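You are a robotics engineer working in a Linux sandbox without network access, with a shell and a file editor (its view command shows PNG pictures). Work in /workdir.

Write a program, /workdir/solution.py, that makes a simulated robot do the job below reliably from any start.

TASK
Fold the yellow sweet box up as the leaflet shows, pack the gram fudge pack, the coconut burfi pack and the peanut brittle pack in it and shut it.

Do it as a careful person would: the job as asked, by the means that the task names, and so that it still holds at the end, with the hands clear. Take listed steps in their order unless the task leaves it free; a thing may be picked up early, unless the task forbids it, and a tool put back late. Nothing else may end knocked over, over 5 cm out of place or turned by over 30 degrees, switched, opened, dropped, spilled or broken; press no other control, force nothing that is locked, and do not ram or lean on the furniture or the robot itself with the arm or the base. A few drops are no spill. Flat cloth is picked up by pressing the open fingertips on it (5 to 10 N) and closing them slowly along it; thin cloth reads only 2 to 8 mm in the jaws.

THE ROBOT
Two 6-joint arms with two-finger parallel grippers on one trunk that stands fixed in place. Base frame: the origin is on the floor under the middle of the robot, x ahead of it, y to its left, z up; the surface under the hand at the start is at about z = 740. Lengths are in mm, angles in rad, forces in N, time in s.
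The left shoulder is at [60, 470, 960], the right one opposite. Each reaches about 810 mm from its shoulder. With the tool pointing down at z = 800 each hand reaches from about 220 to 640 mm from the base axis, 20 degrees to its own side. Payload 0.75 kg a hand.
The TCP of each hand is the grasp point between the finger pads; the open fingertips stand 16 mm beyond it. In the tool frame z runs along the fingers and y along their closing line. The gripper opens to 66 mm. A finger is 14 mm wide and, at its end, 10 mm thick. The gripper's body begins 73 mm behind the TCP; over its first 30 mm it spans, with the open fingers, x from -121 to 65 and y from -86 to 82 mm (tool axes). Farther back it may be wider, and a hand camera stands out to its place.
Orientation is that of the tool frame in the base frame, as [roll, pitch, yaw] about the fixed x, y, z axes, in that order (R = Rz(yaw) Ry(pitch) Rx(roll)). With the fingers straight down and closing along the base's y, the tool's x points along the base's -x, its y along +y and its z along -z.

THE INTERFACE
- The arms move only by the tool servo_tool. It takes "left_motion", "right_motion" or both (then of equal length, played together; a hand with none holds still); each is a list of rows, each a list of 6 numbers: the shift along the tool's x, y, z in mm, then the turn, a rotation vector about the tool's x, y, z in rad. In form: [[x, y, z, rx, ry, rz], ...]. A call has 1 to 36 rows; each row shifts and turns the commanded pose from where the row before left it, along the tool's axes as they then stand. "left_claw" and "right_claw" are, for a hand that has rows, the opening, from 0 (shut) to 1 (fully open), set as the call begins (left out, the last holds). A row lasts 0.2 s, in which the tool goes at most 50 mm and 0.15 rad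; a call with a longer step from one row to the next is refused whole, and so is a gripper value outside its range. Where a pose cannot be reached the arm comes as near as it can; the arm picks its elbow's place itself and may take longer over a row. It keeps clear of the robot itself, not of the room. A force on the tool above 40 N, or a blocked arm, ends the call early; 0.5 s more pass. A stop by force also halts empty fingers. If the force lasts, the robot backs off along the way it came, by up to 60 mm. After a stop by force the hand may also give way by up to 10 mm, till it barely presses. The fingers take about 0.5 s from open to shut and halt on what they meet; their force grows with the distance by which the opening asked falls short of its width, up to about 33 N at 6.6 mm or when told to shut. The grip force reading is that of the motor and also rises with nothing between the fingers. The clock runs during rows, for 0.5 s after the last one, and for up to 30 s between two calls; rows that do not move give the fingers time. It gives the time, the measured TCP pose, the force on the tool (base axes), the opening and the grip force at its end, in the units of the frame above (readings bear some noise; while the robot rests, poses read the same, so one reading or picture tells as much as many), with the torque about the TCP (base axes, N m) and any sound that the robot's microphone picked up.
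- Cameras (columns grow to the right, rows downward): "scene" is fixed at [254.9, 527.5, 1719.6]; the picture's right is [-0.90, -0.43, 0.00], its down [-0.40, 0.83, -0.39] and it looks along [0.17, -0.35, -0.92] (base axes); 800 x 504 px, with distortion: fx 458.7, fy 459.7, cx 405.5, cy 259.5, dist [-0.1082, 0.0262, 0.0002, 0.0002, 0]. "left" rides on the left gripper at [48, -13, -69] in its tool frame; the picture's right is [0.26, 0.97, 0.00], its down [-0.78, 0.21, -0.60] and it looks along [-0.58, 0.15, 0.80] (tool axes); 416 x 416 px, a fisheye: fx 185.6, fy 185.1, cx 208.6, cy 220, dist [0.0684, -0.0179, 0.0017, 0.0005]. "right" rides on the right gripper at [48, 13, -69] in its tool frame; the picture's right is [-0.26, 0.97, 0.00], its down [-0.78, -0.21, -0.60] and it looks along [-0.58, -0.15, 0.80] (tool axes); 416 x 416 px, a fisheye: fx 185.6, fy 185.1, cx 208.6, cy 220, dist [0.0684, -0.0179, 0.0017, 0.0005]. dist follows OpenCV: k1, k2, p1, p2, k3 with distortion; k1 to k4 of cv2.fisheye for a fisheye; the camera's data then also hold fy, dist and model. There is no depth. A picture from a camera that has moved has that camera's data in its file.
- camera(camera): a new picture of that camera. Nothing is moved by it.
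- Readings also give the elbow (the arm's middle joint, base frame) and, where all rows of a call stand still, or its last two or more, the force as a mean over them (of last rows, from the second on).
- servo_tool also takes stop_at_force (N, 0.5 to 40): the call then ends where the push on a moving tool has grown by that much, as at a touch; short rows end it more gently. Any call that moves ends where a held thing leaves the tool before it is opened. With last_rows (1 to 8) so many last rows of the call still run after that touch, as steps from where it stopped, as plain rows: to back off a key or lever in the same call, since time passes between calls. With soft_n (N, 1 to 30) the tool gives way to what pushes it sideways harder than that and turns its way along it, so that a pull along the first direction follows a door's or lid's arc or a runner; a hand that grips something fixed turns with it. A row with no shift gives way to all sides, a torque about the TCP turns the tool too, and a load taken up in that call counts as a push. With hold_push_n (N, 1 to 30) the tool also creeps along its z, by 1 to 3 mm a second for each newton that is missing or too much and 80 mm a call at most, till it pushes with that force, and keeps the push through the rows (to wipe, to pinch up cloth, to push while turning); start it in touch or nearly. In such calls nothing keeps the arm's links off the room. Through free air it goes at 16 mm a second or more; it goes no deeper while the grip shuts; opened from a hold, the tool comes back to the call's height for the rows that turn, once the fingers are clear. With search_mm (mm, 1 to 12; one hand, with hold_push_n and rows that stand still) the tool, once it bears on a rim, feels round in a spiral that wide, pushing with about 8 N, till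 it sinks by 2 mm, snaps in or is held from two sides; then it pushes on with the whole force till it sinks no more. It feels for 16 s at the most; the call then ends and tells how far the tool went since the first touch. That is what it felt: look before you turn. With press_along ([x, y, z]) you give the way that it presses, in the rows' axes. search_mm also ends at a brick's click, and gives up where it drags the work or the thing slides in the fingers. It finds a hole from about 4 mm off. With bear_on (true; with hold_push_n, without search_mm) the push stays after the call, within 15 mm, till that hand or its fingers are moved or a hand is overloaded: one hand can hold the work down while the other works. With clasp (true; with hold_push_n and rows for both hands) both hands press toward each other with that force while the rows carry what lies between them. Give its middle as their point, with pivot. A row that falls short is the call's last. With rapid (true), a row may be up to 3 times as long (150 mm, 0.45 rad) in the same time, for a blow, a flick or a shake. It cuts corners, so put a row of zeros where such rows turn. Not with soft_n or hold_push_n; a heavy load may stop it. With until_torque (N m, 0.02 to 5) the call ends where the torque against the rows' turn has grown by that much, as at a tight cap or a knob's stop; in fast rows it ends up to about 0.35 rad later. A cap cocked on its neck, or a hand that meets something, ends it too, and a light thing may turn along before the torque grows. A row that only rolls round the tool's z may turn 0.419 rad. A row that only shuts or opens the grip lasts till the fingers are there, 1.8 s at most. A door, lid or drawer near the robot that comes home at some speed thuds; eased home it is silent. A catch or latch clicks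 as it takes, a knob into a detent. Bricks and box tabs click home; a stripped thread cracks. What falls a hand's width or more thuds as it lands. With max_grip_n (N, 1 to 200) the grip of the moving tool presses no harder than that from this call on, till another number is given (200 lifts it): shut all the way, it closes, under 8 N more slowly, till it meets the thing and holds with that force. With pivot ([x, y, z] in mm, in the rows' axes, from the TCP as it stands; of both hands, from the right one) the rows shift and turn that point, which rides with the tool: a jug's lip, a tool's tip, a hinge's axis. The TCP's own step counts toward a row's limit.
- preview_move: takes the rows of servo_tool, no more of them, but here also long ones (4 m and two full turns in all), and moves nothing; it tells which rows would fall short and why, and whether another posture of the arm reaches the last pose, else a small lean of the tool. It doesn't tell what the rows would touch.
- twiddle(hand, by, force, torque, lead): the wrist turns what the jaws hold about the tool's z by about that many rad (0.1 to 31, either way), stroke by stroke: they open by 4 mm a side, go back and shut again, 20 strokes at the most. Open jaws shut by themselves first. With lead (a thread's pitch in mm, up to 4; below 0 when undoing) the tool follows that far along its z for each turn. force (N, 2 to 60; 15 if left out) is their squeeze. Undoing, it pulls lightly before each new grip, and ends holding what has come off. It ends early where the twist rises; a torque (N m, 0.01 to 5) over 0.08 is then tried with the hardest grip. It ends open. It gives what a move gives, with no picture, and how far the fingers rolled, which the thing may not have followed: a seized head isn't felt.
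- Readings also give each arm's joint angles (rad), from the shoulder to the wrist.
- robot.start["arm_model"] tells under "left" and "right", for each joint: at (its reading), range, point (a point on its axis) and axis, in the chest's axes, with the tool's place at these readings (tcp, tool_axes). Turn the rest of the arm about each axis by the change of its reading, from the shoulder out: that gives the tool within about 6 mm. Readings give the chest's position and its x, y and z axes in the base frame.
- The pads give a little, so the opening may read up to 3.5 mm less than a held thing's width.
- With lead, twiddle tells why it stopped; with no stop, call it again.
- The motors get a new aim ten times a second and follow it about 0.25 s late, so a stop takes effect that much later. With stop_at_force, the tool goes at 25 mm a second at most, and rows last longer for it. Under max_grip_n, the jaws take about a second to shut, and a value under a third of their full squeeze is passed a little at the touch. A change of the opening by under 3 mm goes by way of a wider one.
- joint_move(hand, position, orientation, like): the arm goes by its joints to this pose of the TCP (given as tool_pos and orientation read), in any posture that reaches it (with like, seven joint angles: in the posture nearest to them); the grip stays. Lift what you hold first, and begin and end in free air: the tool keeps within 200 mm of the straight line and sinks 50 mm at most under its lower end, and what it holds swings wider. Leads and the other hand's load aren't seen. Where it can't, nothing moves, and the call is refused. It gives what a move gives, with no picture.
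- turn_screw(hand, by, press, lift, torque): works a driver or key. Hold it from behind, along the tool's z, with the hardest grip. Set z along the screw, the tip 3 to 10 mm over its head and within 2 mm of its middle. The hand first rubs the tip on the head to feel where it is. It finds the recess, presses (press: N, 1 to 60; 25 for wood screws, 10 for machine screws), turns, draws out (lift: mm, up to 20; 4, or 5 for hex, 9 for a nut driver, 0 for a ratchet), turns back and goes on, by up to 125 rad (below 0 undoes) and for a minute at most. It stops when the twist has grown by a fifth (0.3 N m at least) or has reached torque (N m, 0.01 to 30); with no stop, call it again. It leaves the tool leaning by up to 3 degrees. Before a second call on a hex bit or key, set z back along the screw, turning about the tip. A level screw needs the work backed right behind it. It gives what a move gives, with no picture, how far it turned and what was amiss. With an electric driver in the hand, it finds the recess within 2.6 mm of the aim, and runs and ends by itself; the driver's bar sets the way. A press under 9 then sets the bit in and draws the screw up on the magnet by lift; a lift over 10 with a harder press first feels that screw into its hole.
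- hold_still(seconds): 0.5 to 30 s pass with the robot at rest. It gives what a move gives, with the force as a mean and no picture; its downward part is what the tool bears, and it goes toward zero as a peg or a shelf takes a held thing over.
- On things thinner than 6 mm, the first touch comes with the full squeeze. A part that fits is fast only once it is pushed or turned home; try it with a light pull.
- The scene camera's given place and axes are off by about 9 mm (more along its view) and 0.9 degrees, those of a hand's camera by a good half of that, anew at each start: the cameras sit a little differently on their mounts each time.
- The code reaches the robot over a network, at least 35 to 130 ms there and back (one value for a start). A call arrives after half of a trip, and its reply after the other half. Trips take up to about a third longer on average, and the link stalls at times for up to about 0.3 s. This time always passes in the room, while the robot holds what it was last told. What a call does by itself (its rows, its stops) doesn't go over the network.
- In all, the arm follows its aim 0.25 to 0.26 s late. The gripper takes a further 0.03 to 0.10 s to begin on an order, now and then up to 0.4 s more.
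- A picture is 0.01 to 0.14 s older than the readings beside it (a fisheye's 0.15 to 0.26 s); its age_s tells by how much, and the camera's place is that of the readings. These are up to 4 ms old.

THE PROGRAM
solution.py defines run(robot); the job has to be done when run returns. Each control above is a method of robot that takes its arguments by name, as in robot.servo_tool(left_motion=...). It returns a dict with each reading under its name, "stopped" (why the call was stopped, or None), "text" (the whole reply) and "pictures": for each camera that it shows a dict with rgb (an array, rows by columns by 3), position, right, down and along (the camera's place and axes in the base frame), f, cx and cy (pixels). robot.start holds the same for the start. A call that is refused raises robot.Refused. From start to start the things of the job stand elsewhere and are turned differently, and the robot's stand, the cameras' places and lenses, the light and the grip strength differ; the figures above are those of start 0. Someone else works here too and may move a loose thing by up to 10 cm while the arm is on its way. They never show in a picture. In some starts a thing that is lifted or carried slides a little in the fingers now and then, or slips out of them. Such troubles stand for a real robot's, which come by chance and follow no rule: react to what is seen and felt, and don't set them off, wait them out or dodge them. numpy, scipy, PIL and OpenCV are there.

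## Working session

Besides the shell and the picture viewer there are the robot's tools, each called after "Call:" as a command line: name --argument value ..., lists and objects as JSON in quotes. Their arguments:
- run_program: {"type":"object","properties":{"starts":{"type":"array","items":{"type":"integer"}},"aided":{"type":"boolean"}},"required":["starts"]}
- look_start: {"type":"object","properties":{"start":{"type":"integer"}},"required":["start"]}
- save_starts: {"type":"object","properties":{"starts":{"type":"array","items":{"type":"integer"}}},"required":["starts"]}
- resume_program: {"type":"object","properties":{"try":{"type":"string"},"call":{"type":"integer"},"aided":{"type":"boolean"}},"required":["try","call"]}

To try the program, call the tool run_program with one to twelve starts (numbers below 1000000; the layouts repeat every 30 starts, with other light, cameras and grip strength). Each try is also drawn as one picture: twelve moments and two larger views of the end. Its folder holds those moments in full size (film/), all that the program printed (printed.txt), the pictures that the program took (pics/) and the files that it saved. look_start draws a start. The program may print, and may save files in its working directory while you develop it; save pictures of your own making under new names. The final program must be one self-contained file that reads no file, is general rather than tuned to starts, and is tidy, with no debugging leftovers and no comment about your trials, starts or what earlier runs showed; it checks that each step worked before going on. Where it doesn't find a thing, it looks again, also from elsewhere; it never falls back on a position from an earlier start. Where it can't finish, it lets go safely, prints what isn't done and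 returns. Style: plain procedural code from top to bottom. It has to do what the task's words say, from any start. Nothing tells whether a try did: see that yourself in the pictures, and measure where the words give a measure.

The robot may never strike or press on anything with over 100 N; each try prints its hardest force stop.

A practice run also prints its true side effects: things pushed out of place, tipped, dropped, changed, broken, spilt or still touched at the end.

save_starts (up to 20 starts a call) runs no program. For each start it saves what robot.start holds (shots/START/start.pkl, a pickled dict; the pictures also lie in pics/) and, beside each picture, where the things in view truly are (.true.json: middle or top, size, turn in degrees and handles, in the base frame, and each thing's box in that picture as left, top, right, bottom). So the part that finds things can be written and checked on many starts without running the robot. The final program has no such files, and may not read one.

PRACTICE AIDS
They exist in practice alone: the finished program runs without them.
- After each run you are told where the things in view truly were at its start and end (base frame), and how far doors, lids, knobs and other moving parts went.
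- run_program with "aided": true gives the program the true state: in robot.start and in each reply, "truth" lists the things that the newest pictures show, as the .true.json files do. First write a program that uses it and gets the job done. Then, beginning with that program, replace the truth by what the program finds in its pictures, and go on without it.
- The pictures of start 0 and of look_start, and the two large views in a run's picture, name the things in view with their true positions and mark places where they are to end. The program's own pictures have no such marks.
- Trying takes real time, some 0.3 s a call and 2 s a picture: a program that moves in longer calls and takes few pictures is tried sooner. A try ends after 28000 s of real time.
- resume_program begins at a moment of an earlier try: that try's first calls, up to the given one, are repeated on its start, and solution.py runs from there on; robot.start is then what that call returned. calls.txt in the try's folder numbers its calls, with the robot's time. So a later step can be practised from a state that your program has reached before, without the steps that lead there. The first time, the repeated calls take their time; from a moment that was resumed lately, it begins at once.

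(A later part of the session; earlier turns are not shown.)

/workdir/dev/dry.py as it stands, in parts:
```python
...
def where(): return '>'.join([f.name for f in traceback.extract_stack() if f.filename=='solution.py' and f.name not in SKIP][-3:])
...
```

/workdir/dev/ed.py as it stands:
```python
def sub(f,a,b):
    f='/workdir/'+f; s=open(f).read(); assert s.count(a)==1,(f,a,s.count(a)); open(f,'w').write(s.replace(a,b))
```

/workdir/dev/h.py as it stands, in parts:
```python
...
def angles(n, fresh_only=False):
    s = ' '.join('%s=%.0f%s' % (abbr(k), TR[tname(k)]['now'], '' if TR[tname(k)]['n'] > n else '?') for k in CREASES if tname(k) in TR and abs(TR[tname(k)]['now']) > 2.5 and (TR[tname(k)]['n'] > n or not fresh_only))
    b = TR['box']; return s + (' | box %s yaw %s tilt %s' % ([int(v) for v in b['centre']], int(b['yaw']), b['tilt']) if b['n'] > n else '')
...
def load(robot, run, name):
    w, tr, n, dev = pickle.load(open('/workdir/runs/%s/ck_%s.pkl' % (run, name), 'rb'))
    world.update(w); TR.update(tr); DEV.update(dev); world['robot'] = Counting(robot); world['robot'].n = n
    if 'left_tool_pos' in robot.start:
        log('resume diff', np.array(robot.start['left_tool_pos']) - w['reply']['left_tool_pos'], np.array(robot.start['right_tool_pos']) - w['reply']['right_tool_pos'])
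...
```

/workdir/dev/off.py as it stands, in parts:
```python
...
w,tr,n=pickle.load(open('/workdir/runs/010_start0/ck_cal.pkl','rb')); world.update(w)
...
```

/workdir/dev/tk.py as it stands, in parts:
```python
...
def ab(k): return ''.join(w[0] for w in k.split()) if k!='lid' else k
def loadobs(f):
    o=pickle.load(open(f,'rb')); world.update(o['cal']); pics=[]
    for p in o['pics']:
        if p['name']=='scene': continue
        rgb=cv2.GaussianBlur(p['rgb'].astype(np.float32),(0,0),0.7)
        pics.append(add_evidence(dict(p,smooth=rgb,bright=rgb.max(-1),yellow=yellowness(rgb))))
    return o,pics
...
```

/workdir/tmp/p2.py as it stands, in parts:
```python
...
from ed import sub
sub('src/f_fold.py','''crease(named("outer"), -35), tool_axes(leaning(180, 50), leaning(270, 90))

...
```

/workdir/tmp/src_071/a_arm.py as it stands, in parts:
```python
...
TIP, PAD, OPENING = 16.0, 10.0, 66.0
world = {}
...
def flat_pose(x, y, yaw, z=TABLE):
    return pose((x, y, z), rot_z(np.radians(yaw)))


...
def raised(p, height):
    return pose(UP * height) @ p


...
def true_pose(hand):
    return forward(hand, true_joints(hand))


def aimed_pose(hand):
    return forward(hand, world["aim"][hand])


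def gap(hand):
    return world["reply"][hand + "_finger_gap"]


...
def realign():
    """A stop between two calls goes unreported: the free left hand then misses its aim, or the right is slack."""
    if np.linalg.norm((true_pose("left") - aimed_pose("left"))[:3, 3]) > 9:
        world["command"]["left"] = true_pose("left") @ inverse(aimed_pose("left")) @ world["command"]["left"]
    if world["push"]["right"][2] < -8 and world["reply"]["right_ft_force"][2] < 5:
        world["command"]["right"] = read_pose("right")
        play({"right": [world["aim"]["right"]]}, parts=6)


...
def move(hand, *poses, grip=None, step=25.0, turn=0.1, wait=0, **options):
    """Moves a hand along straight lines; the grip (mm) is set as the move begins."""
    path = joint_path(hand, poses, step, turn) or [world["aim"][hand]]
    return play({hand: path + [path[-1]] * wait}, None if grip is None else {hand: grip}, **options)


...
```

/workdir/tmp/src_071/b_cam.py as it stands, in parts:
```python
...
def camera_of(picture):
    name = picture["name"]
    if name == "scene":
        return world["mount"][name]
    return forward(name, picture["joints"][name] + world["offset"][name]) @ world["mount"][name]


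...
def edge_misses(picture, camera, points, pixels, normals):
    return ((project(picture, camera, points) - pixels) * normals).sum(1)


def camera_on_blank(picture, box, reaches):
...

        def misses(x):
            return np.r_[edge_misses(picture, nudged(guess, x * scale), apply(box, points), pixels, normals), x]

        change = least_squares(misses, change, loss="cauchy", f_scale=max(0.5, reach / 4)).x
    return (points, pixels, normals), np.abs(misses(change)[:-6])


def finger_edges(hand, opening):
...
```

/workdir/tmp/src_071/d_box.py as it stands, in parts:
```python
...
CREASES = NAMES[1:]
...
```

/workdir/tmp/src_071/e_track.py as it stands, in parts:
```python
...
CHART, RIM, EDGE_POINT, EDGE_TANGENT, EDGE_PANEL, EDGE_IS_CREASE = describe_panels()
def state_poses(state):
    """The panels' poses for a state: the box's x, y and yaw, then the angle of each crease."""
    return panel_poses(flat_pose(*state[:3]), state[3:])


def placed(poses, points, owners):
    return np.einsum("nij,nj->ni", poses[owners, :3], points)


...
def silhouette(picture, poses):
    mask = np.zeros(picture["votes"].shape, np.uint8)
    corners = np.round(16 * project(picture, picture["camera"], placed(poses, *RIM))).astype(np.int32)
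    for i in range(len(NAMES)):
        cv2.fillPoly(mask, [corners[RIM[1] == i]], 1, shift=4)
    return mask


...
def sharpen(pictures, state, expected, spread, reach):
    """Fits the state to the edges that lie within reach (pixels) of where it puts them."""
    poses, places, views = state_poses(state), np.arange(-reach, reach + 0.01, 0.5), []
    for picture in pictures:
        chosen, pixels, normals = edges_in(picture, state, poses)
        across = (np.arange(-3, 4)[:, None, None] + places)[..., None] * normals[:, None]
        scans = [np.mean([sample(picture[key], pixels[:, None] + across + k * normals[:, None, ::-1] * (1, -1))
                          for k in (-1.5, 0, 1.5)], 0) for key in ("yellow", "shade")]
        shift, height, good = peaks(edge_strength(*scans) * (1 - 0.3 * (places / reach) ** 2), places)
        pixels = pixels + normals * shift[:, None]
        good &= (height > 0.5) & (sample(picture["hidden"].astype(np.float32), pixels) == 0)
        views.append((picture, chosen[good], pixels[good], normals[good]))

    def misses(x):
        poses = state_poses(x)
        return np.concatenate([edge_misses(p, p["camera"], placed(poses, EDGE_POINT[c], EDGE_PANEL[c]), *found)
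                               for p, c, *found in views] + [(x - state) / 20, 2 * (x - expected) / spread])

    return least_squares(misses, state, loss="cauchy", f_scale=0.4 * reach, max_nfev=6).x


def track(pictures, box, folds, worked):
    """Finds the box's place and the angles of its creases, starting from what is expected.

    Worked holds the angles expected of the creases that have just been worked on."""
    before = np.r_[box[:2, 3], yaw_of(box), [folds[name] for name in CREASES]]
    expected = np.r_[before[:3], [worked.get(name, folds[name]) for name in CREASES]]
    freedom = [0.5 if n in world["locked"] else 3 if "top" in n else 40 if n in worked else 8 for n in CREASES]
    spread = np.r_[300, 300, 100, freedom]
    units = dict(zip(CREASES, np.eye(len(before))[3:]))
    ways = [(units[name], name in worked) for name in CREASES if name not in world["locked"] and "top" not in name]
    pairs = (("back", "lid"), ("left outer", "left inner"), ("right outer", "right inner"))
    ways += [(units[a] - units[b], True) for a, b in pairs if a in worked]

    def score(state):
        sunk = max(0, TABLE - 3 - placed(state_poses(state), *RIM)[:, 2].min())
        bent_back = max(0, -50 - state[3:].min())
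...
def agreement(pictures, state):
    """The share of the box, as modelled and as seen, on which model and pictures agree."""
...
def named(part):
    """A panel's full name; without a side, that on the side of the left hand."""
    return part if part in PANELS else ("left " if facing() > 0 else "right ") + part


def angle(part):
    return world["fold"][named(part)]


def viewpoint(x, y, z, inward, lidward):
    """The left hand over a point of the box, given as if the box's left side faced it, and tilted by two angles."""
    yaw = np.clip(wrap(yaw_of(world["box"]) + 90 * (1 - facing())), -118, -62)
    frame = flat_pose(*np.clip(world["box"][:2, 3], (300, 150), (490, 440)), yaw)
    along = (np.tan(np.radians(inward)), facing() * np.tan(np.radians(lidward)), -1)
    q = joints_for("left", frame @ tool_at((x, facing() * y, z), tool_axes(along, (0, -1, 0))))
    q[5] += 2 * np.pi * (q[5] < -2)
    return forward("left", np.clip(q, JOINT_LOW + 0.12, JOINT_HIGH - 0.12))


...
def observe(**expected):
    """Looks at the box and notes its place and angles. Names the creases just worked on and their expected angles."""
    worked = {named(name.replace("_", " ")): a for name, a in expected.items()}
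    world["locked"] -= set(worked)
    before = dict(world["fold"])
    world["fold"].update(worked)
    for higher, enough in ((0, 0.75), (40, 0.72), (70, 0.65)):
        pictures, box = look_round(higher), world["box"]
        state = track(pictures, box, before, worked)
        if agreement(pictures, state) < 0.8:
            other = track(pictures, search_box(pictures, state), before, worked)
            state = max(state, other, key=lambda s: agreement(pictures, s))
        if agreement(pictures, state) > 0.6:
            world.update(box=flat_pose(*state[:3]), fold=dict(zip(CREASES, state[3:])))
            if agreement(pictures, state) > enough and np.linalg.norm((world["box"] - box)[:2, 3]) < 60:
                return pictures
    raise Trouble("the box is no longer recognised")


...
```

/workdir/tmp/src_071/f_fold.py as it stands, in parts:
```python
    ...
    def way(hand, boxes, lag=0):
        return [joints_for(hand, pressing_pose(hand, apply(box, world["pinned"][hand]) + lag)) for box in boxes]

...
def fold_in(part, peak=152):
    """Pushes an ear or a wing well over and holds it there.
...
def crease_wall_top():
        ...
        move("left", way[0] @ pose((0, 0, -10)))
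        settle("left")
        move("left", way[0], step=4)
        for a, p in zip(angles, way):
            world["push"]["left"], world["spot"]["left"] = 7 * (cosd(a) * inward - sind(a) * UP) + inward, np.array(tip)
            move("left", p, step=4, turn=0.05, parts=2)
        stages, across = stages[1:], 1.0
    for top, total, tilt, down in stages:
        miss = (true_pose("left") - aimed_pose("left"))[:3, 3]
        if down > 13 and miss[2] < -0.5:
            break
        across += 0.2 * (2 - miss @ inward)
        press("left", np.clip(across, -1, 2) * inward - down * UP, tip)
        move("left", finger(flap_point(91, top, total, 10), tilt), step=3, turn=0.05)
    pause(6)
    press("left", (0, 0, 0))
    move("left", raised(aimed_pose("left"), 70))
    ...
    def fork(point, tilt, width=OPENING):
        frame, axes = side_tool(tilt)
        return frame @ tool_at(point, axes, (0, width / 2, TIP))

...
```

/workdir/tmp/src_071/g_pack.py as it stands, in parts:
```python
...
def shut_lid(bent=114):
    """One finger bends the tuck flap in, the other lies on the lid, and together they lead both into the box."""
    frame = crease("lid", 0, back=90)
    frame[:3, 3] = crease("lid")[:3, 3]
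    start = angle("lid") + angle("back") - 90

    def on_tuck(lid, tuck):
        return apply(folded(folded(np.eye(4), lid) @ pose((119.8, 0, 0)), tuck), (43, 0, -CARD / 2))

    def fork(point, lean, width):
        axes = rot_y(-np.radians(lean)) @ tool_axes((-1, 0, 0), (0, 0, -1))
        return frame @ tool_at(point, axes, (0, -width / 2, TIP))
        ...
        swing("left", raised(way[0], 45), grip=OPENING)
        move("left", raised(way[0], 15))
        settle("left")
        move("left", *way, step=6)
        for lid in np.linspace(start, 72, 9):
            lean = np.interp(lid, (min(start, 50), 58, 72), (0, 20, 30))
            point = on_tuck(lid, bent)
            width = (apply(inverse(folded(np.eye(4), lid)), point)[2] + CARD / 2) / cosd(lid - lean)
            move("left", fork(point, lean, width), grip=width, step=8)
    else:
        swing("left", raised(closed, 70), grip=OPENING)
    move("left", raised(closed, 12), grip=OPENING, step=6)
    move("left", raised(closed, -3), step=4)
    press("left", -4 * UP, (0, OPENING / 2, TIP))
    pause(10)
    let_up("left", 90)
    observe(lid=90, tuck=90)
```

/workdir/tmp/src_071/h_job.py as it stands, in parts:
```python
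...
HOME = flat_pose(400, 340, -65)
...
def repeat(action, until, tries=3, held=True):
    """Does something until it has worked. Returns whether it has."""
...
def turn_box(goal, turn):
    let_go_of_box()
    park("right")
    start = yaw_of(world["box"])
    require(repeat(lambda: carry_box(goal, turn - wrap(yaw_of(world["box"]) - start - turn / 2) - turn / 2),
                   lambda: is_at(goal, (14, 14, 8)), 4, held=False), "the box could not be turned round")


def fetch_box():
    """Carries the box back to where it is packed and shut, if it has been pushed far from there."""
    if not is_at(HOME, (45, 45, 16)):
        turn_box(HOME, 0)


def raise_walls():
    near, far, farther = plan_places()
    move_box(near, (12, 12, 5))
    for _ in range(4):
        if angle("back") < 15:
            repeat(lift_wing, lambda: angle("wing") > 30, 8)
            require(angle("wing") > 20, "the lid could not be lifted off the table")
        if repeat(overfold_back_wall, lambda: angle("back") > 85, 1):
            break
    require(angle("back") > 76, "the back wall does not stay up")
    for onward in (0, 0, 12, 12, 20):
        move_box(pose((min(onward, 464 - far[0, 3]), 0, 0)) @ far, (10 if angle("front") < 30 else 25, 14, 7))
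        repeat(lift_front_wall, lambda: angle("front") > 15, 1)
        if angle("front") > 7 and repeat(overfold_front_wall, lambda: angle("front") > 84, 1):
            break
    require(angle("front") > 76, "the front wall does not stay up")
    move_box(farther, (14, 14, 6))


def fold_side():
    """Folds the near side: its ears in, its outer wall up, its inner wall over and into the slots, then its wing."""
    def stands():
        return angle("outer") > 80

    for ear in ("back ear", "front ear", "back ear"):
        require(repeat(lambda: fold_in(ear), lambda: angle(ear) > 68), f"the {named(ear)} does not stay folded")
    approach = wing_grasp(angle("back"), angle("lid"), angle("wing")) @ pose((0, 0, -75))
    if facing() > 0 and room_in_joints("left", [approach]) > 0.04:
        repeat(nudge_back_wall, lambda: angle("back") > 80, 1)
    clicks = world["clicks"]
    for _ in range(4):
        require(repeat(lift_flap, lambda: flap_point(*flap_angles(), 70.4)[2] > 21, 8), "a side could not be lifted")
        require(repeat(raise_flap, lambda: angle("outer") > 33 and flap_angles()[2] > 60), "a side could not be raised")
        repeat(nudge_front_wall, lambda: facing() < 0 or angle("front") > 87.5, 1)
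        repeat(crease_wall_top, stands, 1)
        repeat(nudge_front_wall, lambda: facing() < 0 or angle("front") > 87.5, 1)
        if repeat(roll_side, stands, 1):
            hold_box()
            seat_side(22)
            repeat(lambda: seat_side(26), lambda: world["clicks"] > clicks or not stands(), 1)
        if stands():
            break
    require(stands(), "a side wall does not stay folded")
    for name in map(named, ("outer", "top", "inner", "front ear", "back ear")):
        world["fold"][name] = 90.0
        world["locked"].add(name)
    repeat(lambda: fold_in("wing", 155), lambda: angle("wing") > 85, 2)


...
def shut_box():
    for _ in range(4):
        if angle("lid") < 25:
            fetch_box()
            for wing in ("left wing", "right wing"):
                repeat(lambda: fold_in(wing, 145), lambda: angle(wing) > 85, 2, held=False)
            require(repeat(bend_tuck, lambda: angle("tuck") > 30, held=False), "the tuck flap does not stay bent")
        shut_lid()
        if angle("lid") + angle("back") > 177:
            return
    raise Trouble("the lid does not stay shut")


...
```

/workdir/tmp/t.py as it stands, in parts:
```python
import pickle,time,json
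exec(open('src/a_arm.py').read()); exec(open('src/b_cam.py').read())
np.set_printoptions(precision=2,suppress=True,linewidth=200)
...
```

```bash
cd /workdir; python3 - <<'E'
exec(open('dev/ed.py').read())
E_,G,H=['src/'+n+'.py' for n in 'e_track g_pack h_job'.split()]
sub(E_,'''    """Fits the state to the edges that lie within reach (pixels) of where it puts them."""
    poses, places, views = state_poses(state), np.arange(-reach, reach + 0.01, 0.5), []
''','''    """Fits the state, but for the locked creases, to the edges that lie within reach (pixels) of where it puts them."""
    poses, places, views = state_poses(state), np.arange(-reach, reach + 0.01, 0.5), []
    free = np.eye(len(state))[[True] * 3 + [name not in world["locked"] for name in CREASES]]
''')
sub(E_,'''    def misses(x):
        poses = state_poses(x)
        return np.concatenate([edge_misses(p, p["camera"], placed(poses, EDGE_POINT[c], EDGE_PANEL[c]), *found)
                               for p, c, *found in views] + [(x - state) / 20, 2 * (x - expected) / spread])

    return least_squares(misses, state, loss="cauchy", f_scale=0.4 * reach, max_nfev=6).x
''','''    def with_values(values):
        return state + (values - free @ state) @ free

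    def misses(values):
        x = with_values(values)
        poses = state_poses(x)
        return np.concatenate([edge_misses(p, p["camera"], placed(poses, EDGE_POINT[c], EDGE_PANEL[c]), *found)
                               for p, c, *found in views] + [(x - state) / 20, 2 * (x - expected) / spread])

    return with_values(least_squares(misses, free @ state, loss="cauchy", f_scale=0.4 * reach, max_nfev=6).x)
''')
sub(E_,'''    freedom = [0.5 if n in world["locked"] else 3 if "top" in n else 40 if n in worked else 8 for n in CREASES]
    spread = np.r_[300, 300, 100, freedom]''','''    spread = np.r_[300, 300, 100, [3 if "top" in name else 40 if name in worked else 8 for name in CREASES]]''')
sub(G,'''    """One finger bends the tuck flap in, the other lies on the lid, and together they lead both into the box."""''','''    """One finger bends the tuck flap in, the other lies on the lid, and together they lead both into the box.

    If the lid catches on something, the hand goes back the way it came."""''')
sub(G,'''            move("left", fork(point, lean, width), grip=width, step=8)
    else:''','''            way.append(fork(point, lean, width))
            if not move("left", way[-1], grip=width, step=8) or np.linalg.norm(miss_of("left")) > 12.5:
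                move("left", *way[::-1], raised(way[0], 45), grip=OPENING, step=8)
                observe(lid=8, tuck=55)
                return
    else:''')
sub('src/a_arm.py','''def gap(hand):''','''def miss_of(hand):
    """How far the hand stands from where it is aimed."""
    return (true_pose(hand) - aimed_pose(hand))[:3, 3]


def gap(hand):''')
sub('src/a_arm.py','''np.linalg.norm((true_pose("left") - aimed_pose("left"))[:3, 3]) > 9''','''np.linalg.norm(miss_of("left")) > 9''')
sub('src/f_fold.py','''miss = (true_pose("left") - aimed_pose("left"))[:3, 3]''','''miss = miss_of("left")''')
sub(H,'''    for _ in range(4):
        if angle("lid") < 25:
            fetch_box()
            for wing in ("left wing", "right wing"):
                repeat(lambda: fold_in(wing, 145), lambda: angle(wing) > 85, 2, held=False)
''','''    for again in (False, True, True, True):
        if angle("lid") < 25:
            fetch_box()
            for wing in ("left wing", "right wing"):
                if again or angle(wing) < 91:
                    fold_in(wing, 145)
                repeat(lambda: fold_in(wing, 145), lambda: angle(wing) > 86, 2, held=False)
''')
sub(H,'angle("lid") + angle("back") > 177','angle("lid") + angle("back") > 176')
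E
cat dev/tk.py | head -40
```

```text
"""tracker evaluation: tk.py glob [draw]"""
import sys,time
exec(open('/workdir/dev/off.py').read())
def ab(k): return ''.join(w[0] for w in k.split()) if k!='lid' else k
def loadobs(f):
    o=pickle.load(open(f,'rb')); world.update(o['cal']); pics=[]
    for p in o['pics']:
        if p['name']=='scene': continue
        rgb=cv2.GaussianBlur(p['rgb'].astype(np.float32),(0,0),0.7)
        pics.append(add_evidence(dict(p,smooth=rgb,bright=rgb.max(-1),yellow=yellowness(rgb))))
    return o,pics
def draw(pics,state,z=2):
    out=[]
    for p in pics:
        im=cv2.resize(p['rgb'][...,::-1],None,fx=z,fy=z,interpolation=cv2.INTER_CUBIC)
        c,px,n=edges_in(p,state,state_poses(state))
        for k,(x,y) in zip(c,px): cv2.circle(im,(int(z*x+z/2),int(z*y+z/2)),1,(255,0,0) if EDGE_IS_CREASE[k] else (0,0,255),-1)
        out.append(im[:int(290*z)])
    return np.vstack(out)
if __name__=='__main__':
    ims=[]
    for f in sorted(sum((glob.glob(g) for g in sys.argv[1].split(',')),[])):
        t=time.time(); o,pics=loadobs(f); box,fold=o['before']
        if box is None: box=o['box']
        fold=fold or {k:0.0 for k in PANELS}
        worked={k.replace('_',' '):v for k,v in o.get('expected',{}).items()}
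        for k in CREASES:
            if o['fresh'][k] and abs(o['fold'][k]-fold[k])>15 and k not in worked: worked[k]=o['fold'][k]+8
        world['locked']=[s+' '+n for s in ('left','right') for n in ('outer','top','inner','front ear','back ear') if fold[s+' outer']>85 and s+' outer' not in worked]
        s=track(pics,box,fold,worked); T=o['box']
        print(f[5:8],f[-6:-4],'%.0fs'%(time.time()-t),'d %.1f %.1f %.1f'%(s[0]-T[0,3],s[1]-T[1,3],wrap(s[2]-yaw_of(T))),' '.join('%s=%.0f/%.0f%s'%(ab(k),v,o['fold'][k],'' if o['fresh'][k] else '?') for k,v in zip(CREASES,s[3:]) if abs(v-o['fold'][k])>3),flush=True)
        if len(sys.argv)>2: ims.append(draw(pics,s,1.5))
    if ims: cv2.imwrite('/workdir/tmp/a.png',np.hstack(ims))
```

```bash
cd /workdir; cat > dev/tk3.py <<'E'
import sys,time
exec(open('/workdir/dev/tk.py').read().split("if __name__")[0])
def err(s,o):
    T=o['box']; e={k:v-o['fold'][k] for k,v in zip(CREASES,s[3:]) if o['fresh'][k] and k not in o['locked']}
    return np.hypot(s[0]-T[0,3],s[1]-T[1,3]),e
tot=[]
for r in sys.argv[1:]:
  for f in sorted(glob.glob('/workdir/runs/%s/obs_*.pkl'%r))[4:]:
    o,pics=loadobs(f); world['locked']=o['locked']
    if o['tilt']>5: continue
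    b={k:(v if k not in o['locked'] else 90.0*(v>25)) for k,v in o['before'].items()}
    s=track(pics,o['start'],b,o['worked']); (d0,e0),(d1,e1)=err(o['state'],o),err(s,o)
    tot.append((d0,d1,sum(map(abs,e0.values())),sum(map(abs,e1.values()))))
    bad=[k for k in e0 if abs(e0[k]-e1[k])>3]
    if bad or abs(d0-d1)>1.2: print(r,f[-6:-4],o['where'].split('>')[-1],'A %.2f'%agreement(pics,s),'d %.1f->%.1f'%(d0,d1),' '.join('%s %.0f->%.0f'%(ab(k),e0[k],e1[k]) for k in bad),flush=True)
print(np.mean(tot,0))
E
export OMP_NUM_THREADS=1; (timeout 560 python3 dev/tk3.py 071_start44 071_start31 > tmp/t1.txt 2>&1 &  timeout 560 python3 dev/tk3.py 071_start47 071_start38 > tmp/t2.txt 2>&1; wait); cat tmp/t1.txt tmp/t2.txt
```

```text
071_start44 15 raise_flap A 0.93 d 2.3->2.3 li -19->1
071_start44 16 nudge_front_wall A 0.91 d 2.6->2.5 lo -1->6
071_start44 21 carry_box A 0.94 d 1.7->1.7 lw -1->-7
071_start44 27 raise_flap A 0.93 d 1.4->1.6 ri 11->4
071_start44 28 crease_wall_top A 0.92 d 0.7->1.4 ri -0->-6
071_start44 39 shut_lid A 0.96 d 9.2->10.7 
071_start44 40 shut_lid A 0.94 d 4.5->4.4 t -3->12
071_start31 24 carry_box A 0.98 d 1.0->1.5 lw -2->-5
071_start31 33 roll_side A 0.99 d 1.3->2.0 lw -1->-6 rfe 4->7
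071_start31 35 fold_in A 0.99 d 1.4->1.2 lw -1->-4
071_start31 42 shut_lid A 0.97 d 2.0->3.4 
[ 1.85  2.02  9.64 10.23]
071_start47 23 hold_box A 0.98 d 1.4->1.6 lw -7->-16
071_start47 25 fold_in A 0.98 d 0.6->0.6 lw -5->-8
071_start47 30 seat_side A 0.98 d 1.4->1.3 rfe 2->7
071_start47 35 pack_box A 0.84 d 1.1->1.3 rw 5->2
071_start38 24 hold_box A 0.98 d 0.4->1.1 lw -6->-14
071_start38 29 crease_wall_top A 0.97 d 0.6->1.5 lw 4->-2
071_start38 30 roll_side A 0.98 d 0.4->1.0 lw 3->-2
071_start38 31 hold_box A 0.98 d 0.4->1.9 lid 3->-2 lw 2->-6
071_start38 32 seat_side A 0.98 d 0.6->2.3 lw 4->-3
071_start38 33 fold_in A 0.98 d 0.5->0.7 lw 3->-1
[1.1  1.27 7.84 8.67]
```

```bash
cd /workdir; python3 - <<'E'
exec(open('dev/ed.py').read())
E_,G,H=['src/'+n+'.py' for n in 'e_track g_pack h_job'.split()]
import subprocess
cur=open(E_).read(); old=open('tmp/src_071/e_track.py').read()
open(E_,'w').write(old)
sub(E_,'''    return least_squares(misses, state, loss="cauchy", f_scale=0.4 * reach, max_nfev=6).x
''','''    fitted = least_squares(misses, state, loss="cauchy", f_scale=0.4 * reach, max_nfev=6).x
    return np.where(spread < 1, np.clip(fitted, expected - 6, expected + 6), fitted)
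''')
sub(E_,'''            world.update(box=flat_pose(*state[:3]), fold=dict(zip(CREASES, state[3:])))
''','''            world["box"] = flat_pose(*state[:3])
            world["fold"].update({name: a for name, a in zip(CREASES, state[3:]) if name not in world["locked"]})
''')
sub(E_,'''def viewpoint(''','''def lock(**angles):
    """Notes the angles of creases that can no longer move."""
    for part, a in angles.items():
        name = named(part.replace("_", " "))
        world["fold"][name] = a
        world["locked"].add(name)


def viewpoint(''')
sub(H,'''    for name in map(named, ("outer", "top", "inner", "front ear", "back ear")):
        world["fold"][name] = 90.0
        world["locked"].add(name)
''','''    lock(outer=90, top=94, inner=86, front_ear=90, back_ear=90)
''')
sub(H,'''    fold_side()
    turn_box(HOME, 180)''','''    fold_side()
    lock(front=86)
    turn_box(HOME, 180)''')
sub(H,'angle("back") > 176','angle("back") > 175')
sub('dev/tk3.py','''    b={k:(v if k not in o['locked'] else 90.0*(v>25)) for k,v in o['before'].items()}
''','''    b={k:(v if k not in o['locked'] else (94 if 'top' in k else 86 if 'inner' in k else 90.0)*(v>25)) for k,v in o['before'].items()}
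    if b['right outer']>85 and o['start'][0,1]>0: b['front']=86; o['locked'].add('front')
''')
E
export OMP_NUM_THREADS=1; (timeout 560 python3 dev/tk3.py 071_start44 071_start31 > tmp/t1.txt 2>&1 &  timeout 560 python3 dev/tk3.py 071_start47 071_start38 > tmp/t2.txt 2>&1; wait); cat tmp/t1.txt tmp/t2.txt; grep -E "^[0-9]" runs/071_start44/log.txt | sed -n 13,32p | cut -c1-200
```

```text
071_start44 15 raise_flap A 0.93 d 2.3->2.3 li -19->1
071_start44 16 nudge_front_wall A 0.91 d 2.6->2.5 lo -1->5
071_start44 21 carry_box A 0.94 d 1.7->1.7 lw -1->-7
071_start44 22 hold_box A 0.95 d 0.6->1.7 lw -12->-5
071_start44 27 raise_flap A 0.93 d 1.4->1.6 ri 11->5
071_start44 28 crease_wall_top A 0.92 d 0.7->1.3 ri -0->-5
071_start44 36 pack_box A 0.78 d 3.9->4.7 rw 4->8
071_start44 39 shut_lid A 0.96 d 9.2->12.7 
071_start44 40 shut_lid A 0.93 d 4.5->7.2 t -3->13
071_start31 28 lift_flap A 0.99 d 1.4->1.4 lw -3->-6
071_start31 29 lift_flap A 0.99 d 1.1->1.3 lw -3->-6
071_start31 35 fold_in A 0.99 d 1.4->1.1 lw -1->-5
071_start31 42 shut_lid A 0.97 d 2.0->3.4 
[1.85 2.01 9.19 9.57]
071_start47 22 carry_box A 0.98 d 1.5->1.5 lw -3->-0
071_start38 24 hold_box A 0.98 d 0.4->0.7 lw -6->-9
071_start38 29 crease_wall_top A 0.97 d 0.6->0.6 lw 4->-1
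071_start38 31 hold_box A 0.98 d 0.4->1.0 lw 2->-1
[1.1  1.12 7.68 7.78]
13 c340 t610 fold_in (463 255 -89) f=76 b=83 lfe=87 lbe=94 rfe=-10 rbe=-37 A 0.96 ERR 2 0 0
14 c359 t645 lift_flap (463 254 -90) f=76 b=83 li=29 lfe=87 lbe=94 rfe=-10 rbe=-38 A 0.96 ERR 2 0 -0
15 c377 t698 raise_flap (465 253 -90) f=76 b=84 lo=46 li=13 lfe=89 lbe=94 rfe=-9 rbe=-37 A 0.93 ERR 2 0 -0 lt=21/1 li=13/31
16 c392 t722 nudge_front_wall (465 253 -90) f=90 b=84 lo=47 li=12 lfe=89 lbe=94 rfe=-11 rbe=-38 A 0.92 ERR 2 -1 -0 lt=21/1 li=12/31
17 c416 t769 crease_wall_top (463 254 -90) f=89 b=85 lo=50 lt=43 li=43 lfe=88 lbe=92 rfe=-11 rbe=-37 A 0.94 ERR 2 0 0 lt=43/52 li=43/32
18 c457 t836 roll_side (466 253 -90) f=88 b=87 lo=89 lt=82 li=104 lfe=90 lbe=90 rfe=-11 rbe=-37 A 0.95 ERR 2 -1 -0 li=104/96
19 c472 t864 seat_side (464 253 -89) f=87 b=87 lo=88 lt=90 li=96 lfe=90 lbe=90 rfe=-11 rbe=-37 A 0.95 ERR 3 -0 0 li=96/86
20 c488 t917 fold_in (464 254 -89) f=87 b=90 lid=-5 lw=95 rfe=-11 rbe=-37 A 0.96 ERR 3 0 0
21 c512 t965 carry_box (362 208 65) f=88 b=92 lid=-6 lw=94 rfe=-8 rbe=-40 A 0.94 ERR 2 1 -0
22 c528 t986 hold_box (361 207 65) f=87 b=92 lid=-6 lw=83 rfe=-7 rbe=-42 A 0.95 ERR 0 1 0 lt=89/96 lw=83/95 TILT 2
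23 c543 t1036 fold_in (365 203 63) f=88 b=89 lw=84 rfe=-8 rbe=95 A 0.95 ERR 2 1 -0 lt=89/96 lw=84/95
24 c557 t1084 fold_in (367 201 62) f=86 b=90 lw=85 rfe=100 rbe=95 A 0.94 ERR 2 -1 -0 lt=89/96 lw=85/95
25 c577 t1118 lift_flap (365 193 61) f=86 b=90 lw=84 ri=32 rfe=100 rbe=95 A 0.94 ERR 2 -0 -0 lt=89/95 lw=84/95
26 c595 t1142 hold_box (363 194 63) f=86 b=90 lw=84 ro=4 ri=29 rfe=99 rbe=93 A 0.94 ERR 1 -1 0 lt=89/96 lw=84/95
27 c612 t1188 raise_flap (363 194 63) f=86 b=91 lw=82 ro=40 ri=43 rfe=99 rbe=94 A 0.93 ERR 1 -1 0 lt=89/96 lw=82/95 ri=43/32
28 c639 t1237 crease_wall_top (362 194 63) f=87 b=90 lw=83 ro=51 rt=57 ri=28 rfe=100 rbe=96 A 0.92 ERR 1 0 0 lt=89/96 lw=83/95
29 c680 t1301 roll_side (362 192 63) f=87 b=89 lw=83 ro=90 rt=82 ri=97 rfe=98 rbe=95 A 0.94 ERR 1 -0 0 lt=89/96 lw=83/95
30 c697 t1330 seat_side (361 192 63) f=87 b=89 lw=87 ro=89 rt=90 ri=96 rfe=95 rbe=95 A 0.94 ERR 2 -1 -1 lt=89/96 lw=87/95
31 c712 t1381 fold_in (361 191 63) f=87 b=89 lw=88 rw=91 A 0.94 ERR 1 -0 -0 lt=89/96 lw=88/95
32 c737 t1436 carry_box (402 342 -65) f=88 b=90 lw=95 rw=92 A 0.95 ERR 2 3 -0 lt=89/96
```

```bash
cd /workdir; cat > dev/vote.py <<'E'
import sys
exec(open('/workdir/dev/tk.py').read().split("if __name__")[0])
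ims=[]
for a in sys.argv[1:]:
    r,k=a.split(':'); o,pics=loadobs('/workdir/runs/%s/obs_%s.pkl'%(r,k)); s=o['state']; col=[]
    for p in pics:
        m=silhouette(p,state_poses(s))>0; v=p['votes']
        d=np.zeros(v.shape+(3,),np.uint8); d[m&(v>0)]=(90,90,90); d[m&(v<0)]=(0,0,255); d[~m&(v>0)]=(255,128,0); d[v==0]=(0,60,0)
        col.append(np.hstack([p['rgb'][:300,:,::-1],d[:300]]))
    ims.append(np.hstack(col))
cv2.imwrite('/workdir/tmp/a.png',np.vstack(ims))
E
python3 dev/vote.py 071_start44:27 071_start44:38 071_start44:39; for d in runs/07[01]_start*; do echo -n "${d#runs/} "; grep -E "^[0-9]" $d/log.txt | grep -E "bend_tuck|pack_box" | sed -E 's/.* A ([0-9.,]*) .*/\1/' | tr '\n' ' '; echo; done
```

```text
070_start2 0.92 0.87 0.86 0.82 
070_start29 0.94 0.88 0.84 0.83 
070_start36 
070_start40 0.98,0.98 0.92 0.92 
070_start41 0.93 0.87 0.83 0.81 
070_start45 0.92 0.91 0.85 0.82 0.79,0.79 
070_start46 0.93 0.87 0.83 0.82 
070_start5 
070_start53 0.93 0.88 0.85 0.82 
070_start54 0.94,0.95 0.87 0.87 0.85 
070_start55 0.92 0.92 0.86 0.83 0.81 
070_start58 0.95 0.90 0.89 0.86 0.84 
071_start30 0.93 0.88 0.84 0.82 
071_start31 0.94 0.93 0.88 0.84 0.83 
071_start33 0.94 0.89 0.89 0.85 0.83 
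071_start34 0.93 0.88 0.85 0.83 
071_start36 0.98 0.98 0.94 0.88 0.85 0.83 
071_start38 0.92 0.87 0.83 0.81 
071_start40 0.93 0.88 0.84 0.84 
071_start43 0.92 0.86 0.83 0.80 
071_start44 0.89 0.88 0.80 0.78,0.78 0.74,0.74,0.71,0.71,0.69,0.69 
071_start47 0.94 0.88 0.84 0.83 
071_start49 0.94 0.94 0.89 0.86 0.84 
071_start54 0.94 0.89 0.85 0.83 
```

View /workdir/tmp/a.png

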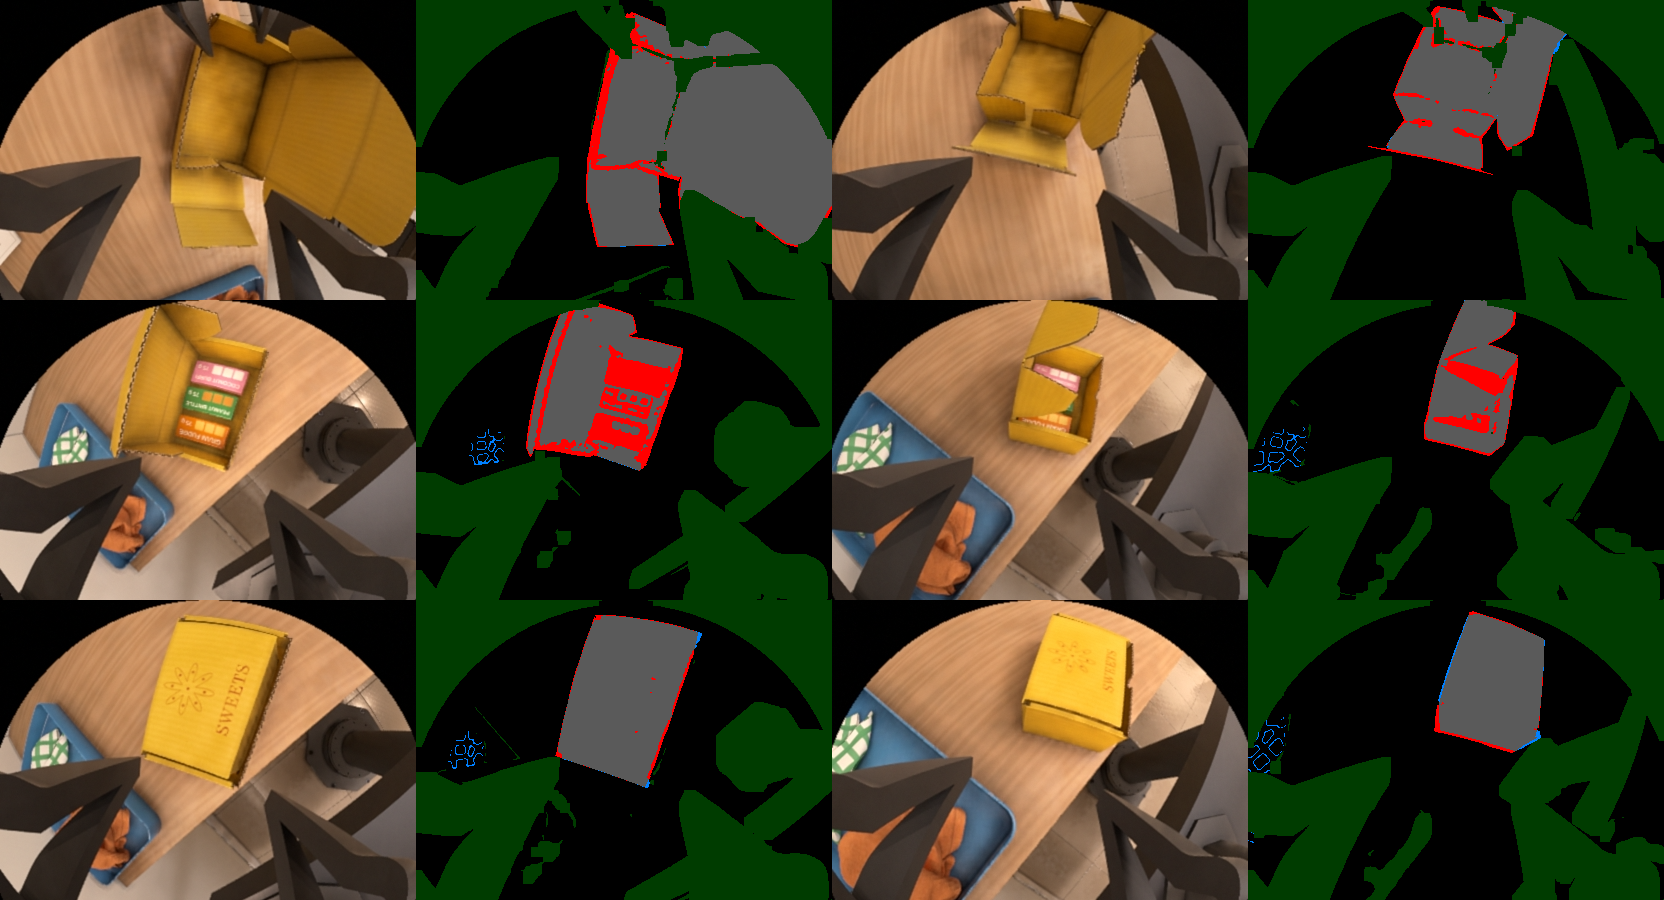

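```bash
cd /workdir; cat > dev/cast.py <<'E'
import sys
exec(open('/workdir/dev/off.py').read())
for d in sorted(glob.glob('/workdir/runs/06[6-9]_start*')+glob.glob('/workdir/runs/07*_start*')):
    try: o=pickle.load(open(d+'/obs_01.pkl','rb'))
    except Exception: continue
    if 'pics' not in o: continue
    world.update(o['cal']); p=o['pics'][0]; rgb=p['rgb'].astype(np.float32); p=dict(p,camera=camera_of(p),votes=rgb[...,0])
    m=silhouette(p,state_poses(o['state'])); br=rgb.max(-1)>80
    c=np.median(rgb[(cv2.erode(m,np.ones((7,7)))>0)&br],0); w=np.median(rgb[(cv2.dilate(m,np.ones((41,41)))>0)&(cv2.dilate(m,np.ones((15,15)))==0)&br],0)
    y=lambda c:7*(2*c[1]-c[0]-c[2])/(c.sum()+20)
    print(d[-11:],c.astype(int),'R/G %.2f B/G %.2f y %.2f'%(c[0]/c[1],c[2]/c[1],y(c)),'wood',w.astype(int),'R/G %.2f y %.2f'%(w[0]/w[1],y(w)))
E
python3 dev/cast.py | sed 's/^\///' | sort -t_ -k2 -u | awk '{print}' | sed -E 's/  */ /g' | sort -k6,6n | awk 'NR<=6 || NR%5==0 || NR>38'
```

```text
070_start36 [177 149 56] R/G 1.19 B/G 0.38 y 1.13 wood [144 116 88] R/G 1.24 y 0.00
070_start46 [210 176 71] R/G 1.19 B/G 0.40 y 1.04 wood [150 125 102] R/G 1.20 y -0.04
070_start53 [196 165 68] R/G 1.19 B/G 0.41 y 1.03 wood [146 117 94] R/G 1.25 y -0.11
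071_start36 [177 149 56] R/G 1.19 B/G 0.38 y 1.13 wood [143 115 88] R/G 1.24 y -0.02
070_start58 [180 150 57] R/G 1.20 B/G 0.38 y 1.08 wood [137 109 83] R/G 1.26 y -0.04
071_start33 [206 171 66] R/G 1.20 B/G 0.39 y 1.06 wood [147 118 89] R/G 1.25 y 0.00
069_start22 [206 169 60] R/G 1.22 B/G 0.36 y 1.11 wood [153 126 91] R/G 1.21 y 0.14
069_start27 [209 170 58] R/G 1.23 B/G 0.34 y 1.12 wood [165 132 100] R/G 1.25 y -0.02
071_start38 [224 181 69] R/G 1.24 B/G 0.38 y 0.98 wood [169 134 100] R/G 1.26 y -0.02
071_start30 [162 128 45] R/G 1.27 B/G 0.35 y 0.97 wood [123 95 70] R/G 1.29 y -0.07
069_start20 [193 150 55] R/G 1.29 B/G 0.37 y 0.87 wood [148 112 82] R/G 1.32 y -0.12
```

```bash
cd /workdir; python3 dev/cast.py | sed -E 's/  */ /g' > tmp/cast.txt; awk '{print $10, $0}' tmp/cast.txt | sort -n | cut -d' ' -f2- | sed -n '1,7p;$p'; wc -l tmp/cast.txt; ls shots | head -50 | tr '\n' ' '
```

```text
071_start43 [163 127 47] R/G 1.28 B/G 0.37 y 0.86 wood [121 94 70] R/G 1.29 y -0.07
069_start20 [193 150 55] R/G 1.29 B/G 0.37 y 0.87 wood [148 112 82] R/G 1.32 y -0.12
069_start24 [178 136 46] R/G 1.31 B/G 0.34 y 0.88 wood [128 97 72] R/G 1.32 y -0.13
069_start11 [185 145 53] R/G 1.28 B/G 0.37 y 0.90 wood [133 101 71] R/G 1.32 y -0.04
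071_start44 [254 199 73] R/G 1.28 B/G 0.37 y 0.91 wood [197 143 102] R/G 1.38 y -0.20
/070_start2 [184 140 45] R/G 1.31 B/G 0.32 y 0.92 wood [117 86 57] R/G 1.36 y -0.05
/069_start2 [184 140 44] R/G 1.31 B/G 0.31 y 0.94 wood [117 85 57] R/G 1.38 y -0.10
071_start31 [190 155 51] R/G 1.23 B/G 0.33 y 1.16 wood [145 112 75] R/G 1.29 y 0.08
36 tmp/cast.txt
0 1 10 11 12 13 14 15 16 17 18 19 2 20 21 22 23 24 25 26 27 28 29 3 4 5 6 7 8 9 
```

```bash
cd /workdir; sed -e "s/o,pics=loadobs(f); world/o,pics=loadobs(f); pics=[add_evidence(dict(p,smooth=p['smooth']*G,yellow=yellowness(p['smooth']*G))) for p in pics]; world/" -e "s/^tot=\[\]/tot=[]; G=np.float32(eval(sys.argv.pop()))/" -e "s/\[4:\]/[13::2]/" -e "s/if bad or/if 1 or/" dev/tk3.py > dev/tk4.py; export OMP_NUM_THREADS=1; (python3 dev/tk4.py 071_start44 "[0.9,1,1.04]" > tmp/t1.txt 2>&1 & python3 dev/tk4.py 071_start44 "[1,1,1]" > tmp/t2.txt 2>&1; wait); paste tmp/t1.txt tmp/t2.txt | sed 's/071_start44 //g'
```

```text
14 lift_flap A 0.98 d 2.2->2.3 	14 lift_flap A 0.96 d 2.2->2.2 
16 nudge_front_wall A 0.97 d 2.6->2.2 lo -1->6	16 nudge_front_wall A 0.91 d 2.6->2.5 lo -1->5
18 roll_side A 0.98 d 2.3->1.4 li 8->-0	18 roll_side A 0.95 d 2.3->2.3 
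20 fold_in A 0.98 d 2.8->2.9 	20 fold_in A 0.96 d 2.8->2.8 
22 hold_box A 0.98 d 0.6->1.5 lw -12->-5	22 hold_box A 0.95 d 0.6->1.7 lw -12->-5
24 fold_in A 0.99 d 1.9->2.2 	24 fold_in A 0.94 d 1.9->1.9 
26 hold_box A 0.99 d 1.3->1.6 lw -11->-7	26 hold_box A 0.94 d 1.3->1.4 
28 crease_wall_top A 0.99 d 0.7->1.2 lw -12->-9 ri -0->11	28 crease_wall_top A 0.92 d 0.7->1.3 ri -0->-5
30 seat_side A 0.99 d 1.7->2.4 lw -8->-4 rfe 5->9	30 seat_side A 0.94 d 1.7->2.0 
32 carry_box A 0.98 d 3.5->3.0 	32 carry_box A 0.95 d 3.5->3.2 
34 pack_box A 0.94 d 3.2->3.2 	34 pack_box A 0.88 d 3.2->3.2 
36 pack_box A 0.85 d 3.9->4.1 	36 pack_box A 0.78 d 3.9->4.7 rw 4->8
38 bend_tuck A 0.82 d 4.2->4.4 	38 bend_tuck A 0.70 d 4.2->4.6 
40 shut_lid A 0.95 d 4.5->4.1 t -3->14	40 shut_lid A 0.93 d 4.5->7.2 t -3->13
[ 2.53  2.61 12.01 13.42]	[ 2.53  2.92 12.01 13.81]
```

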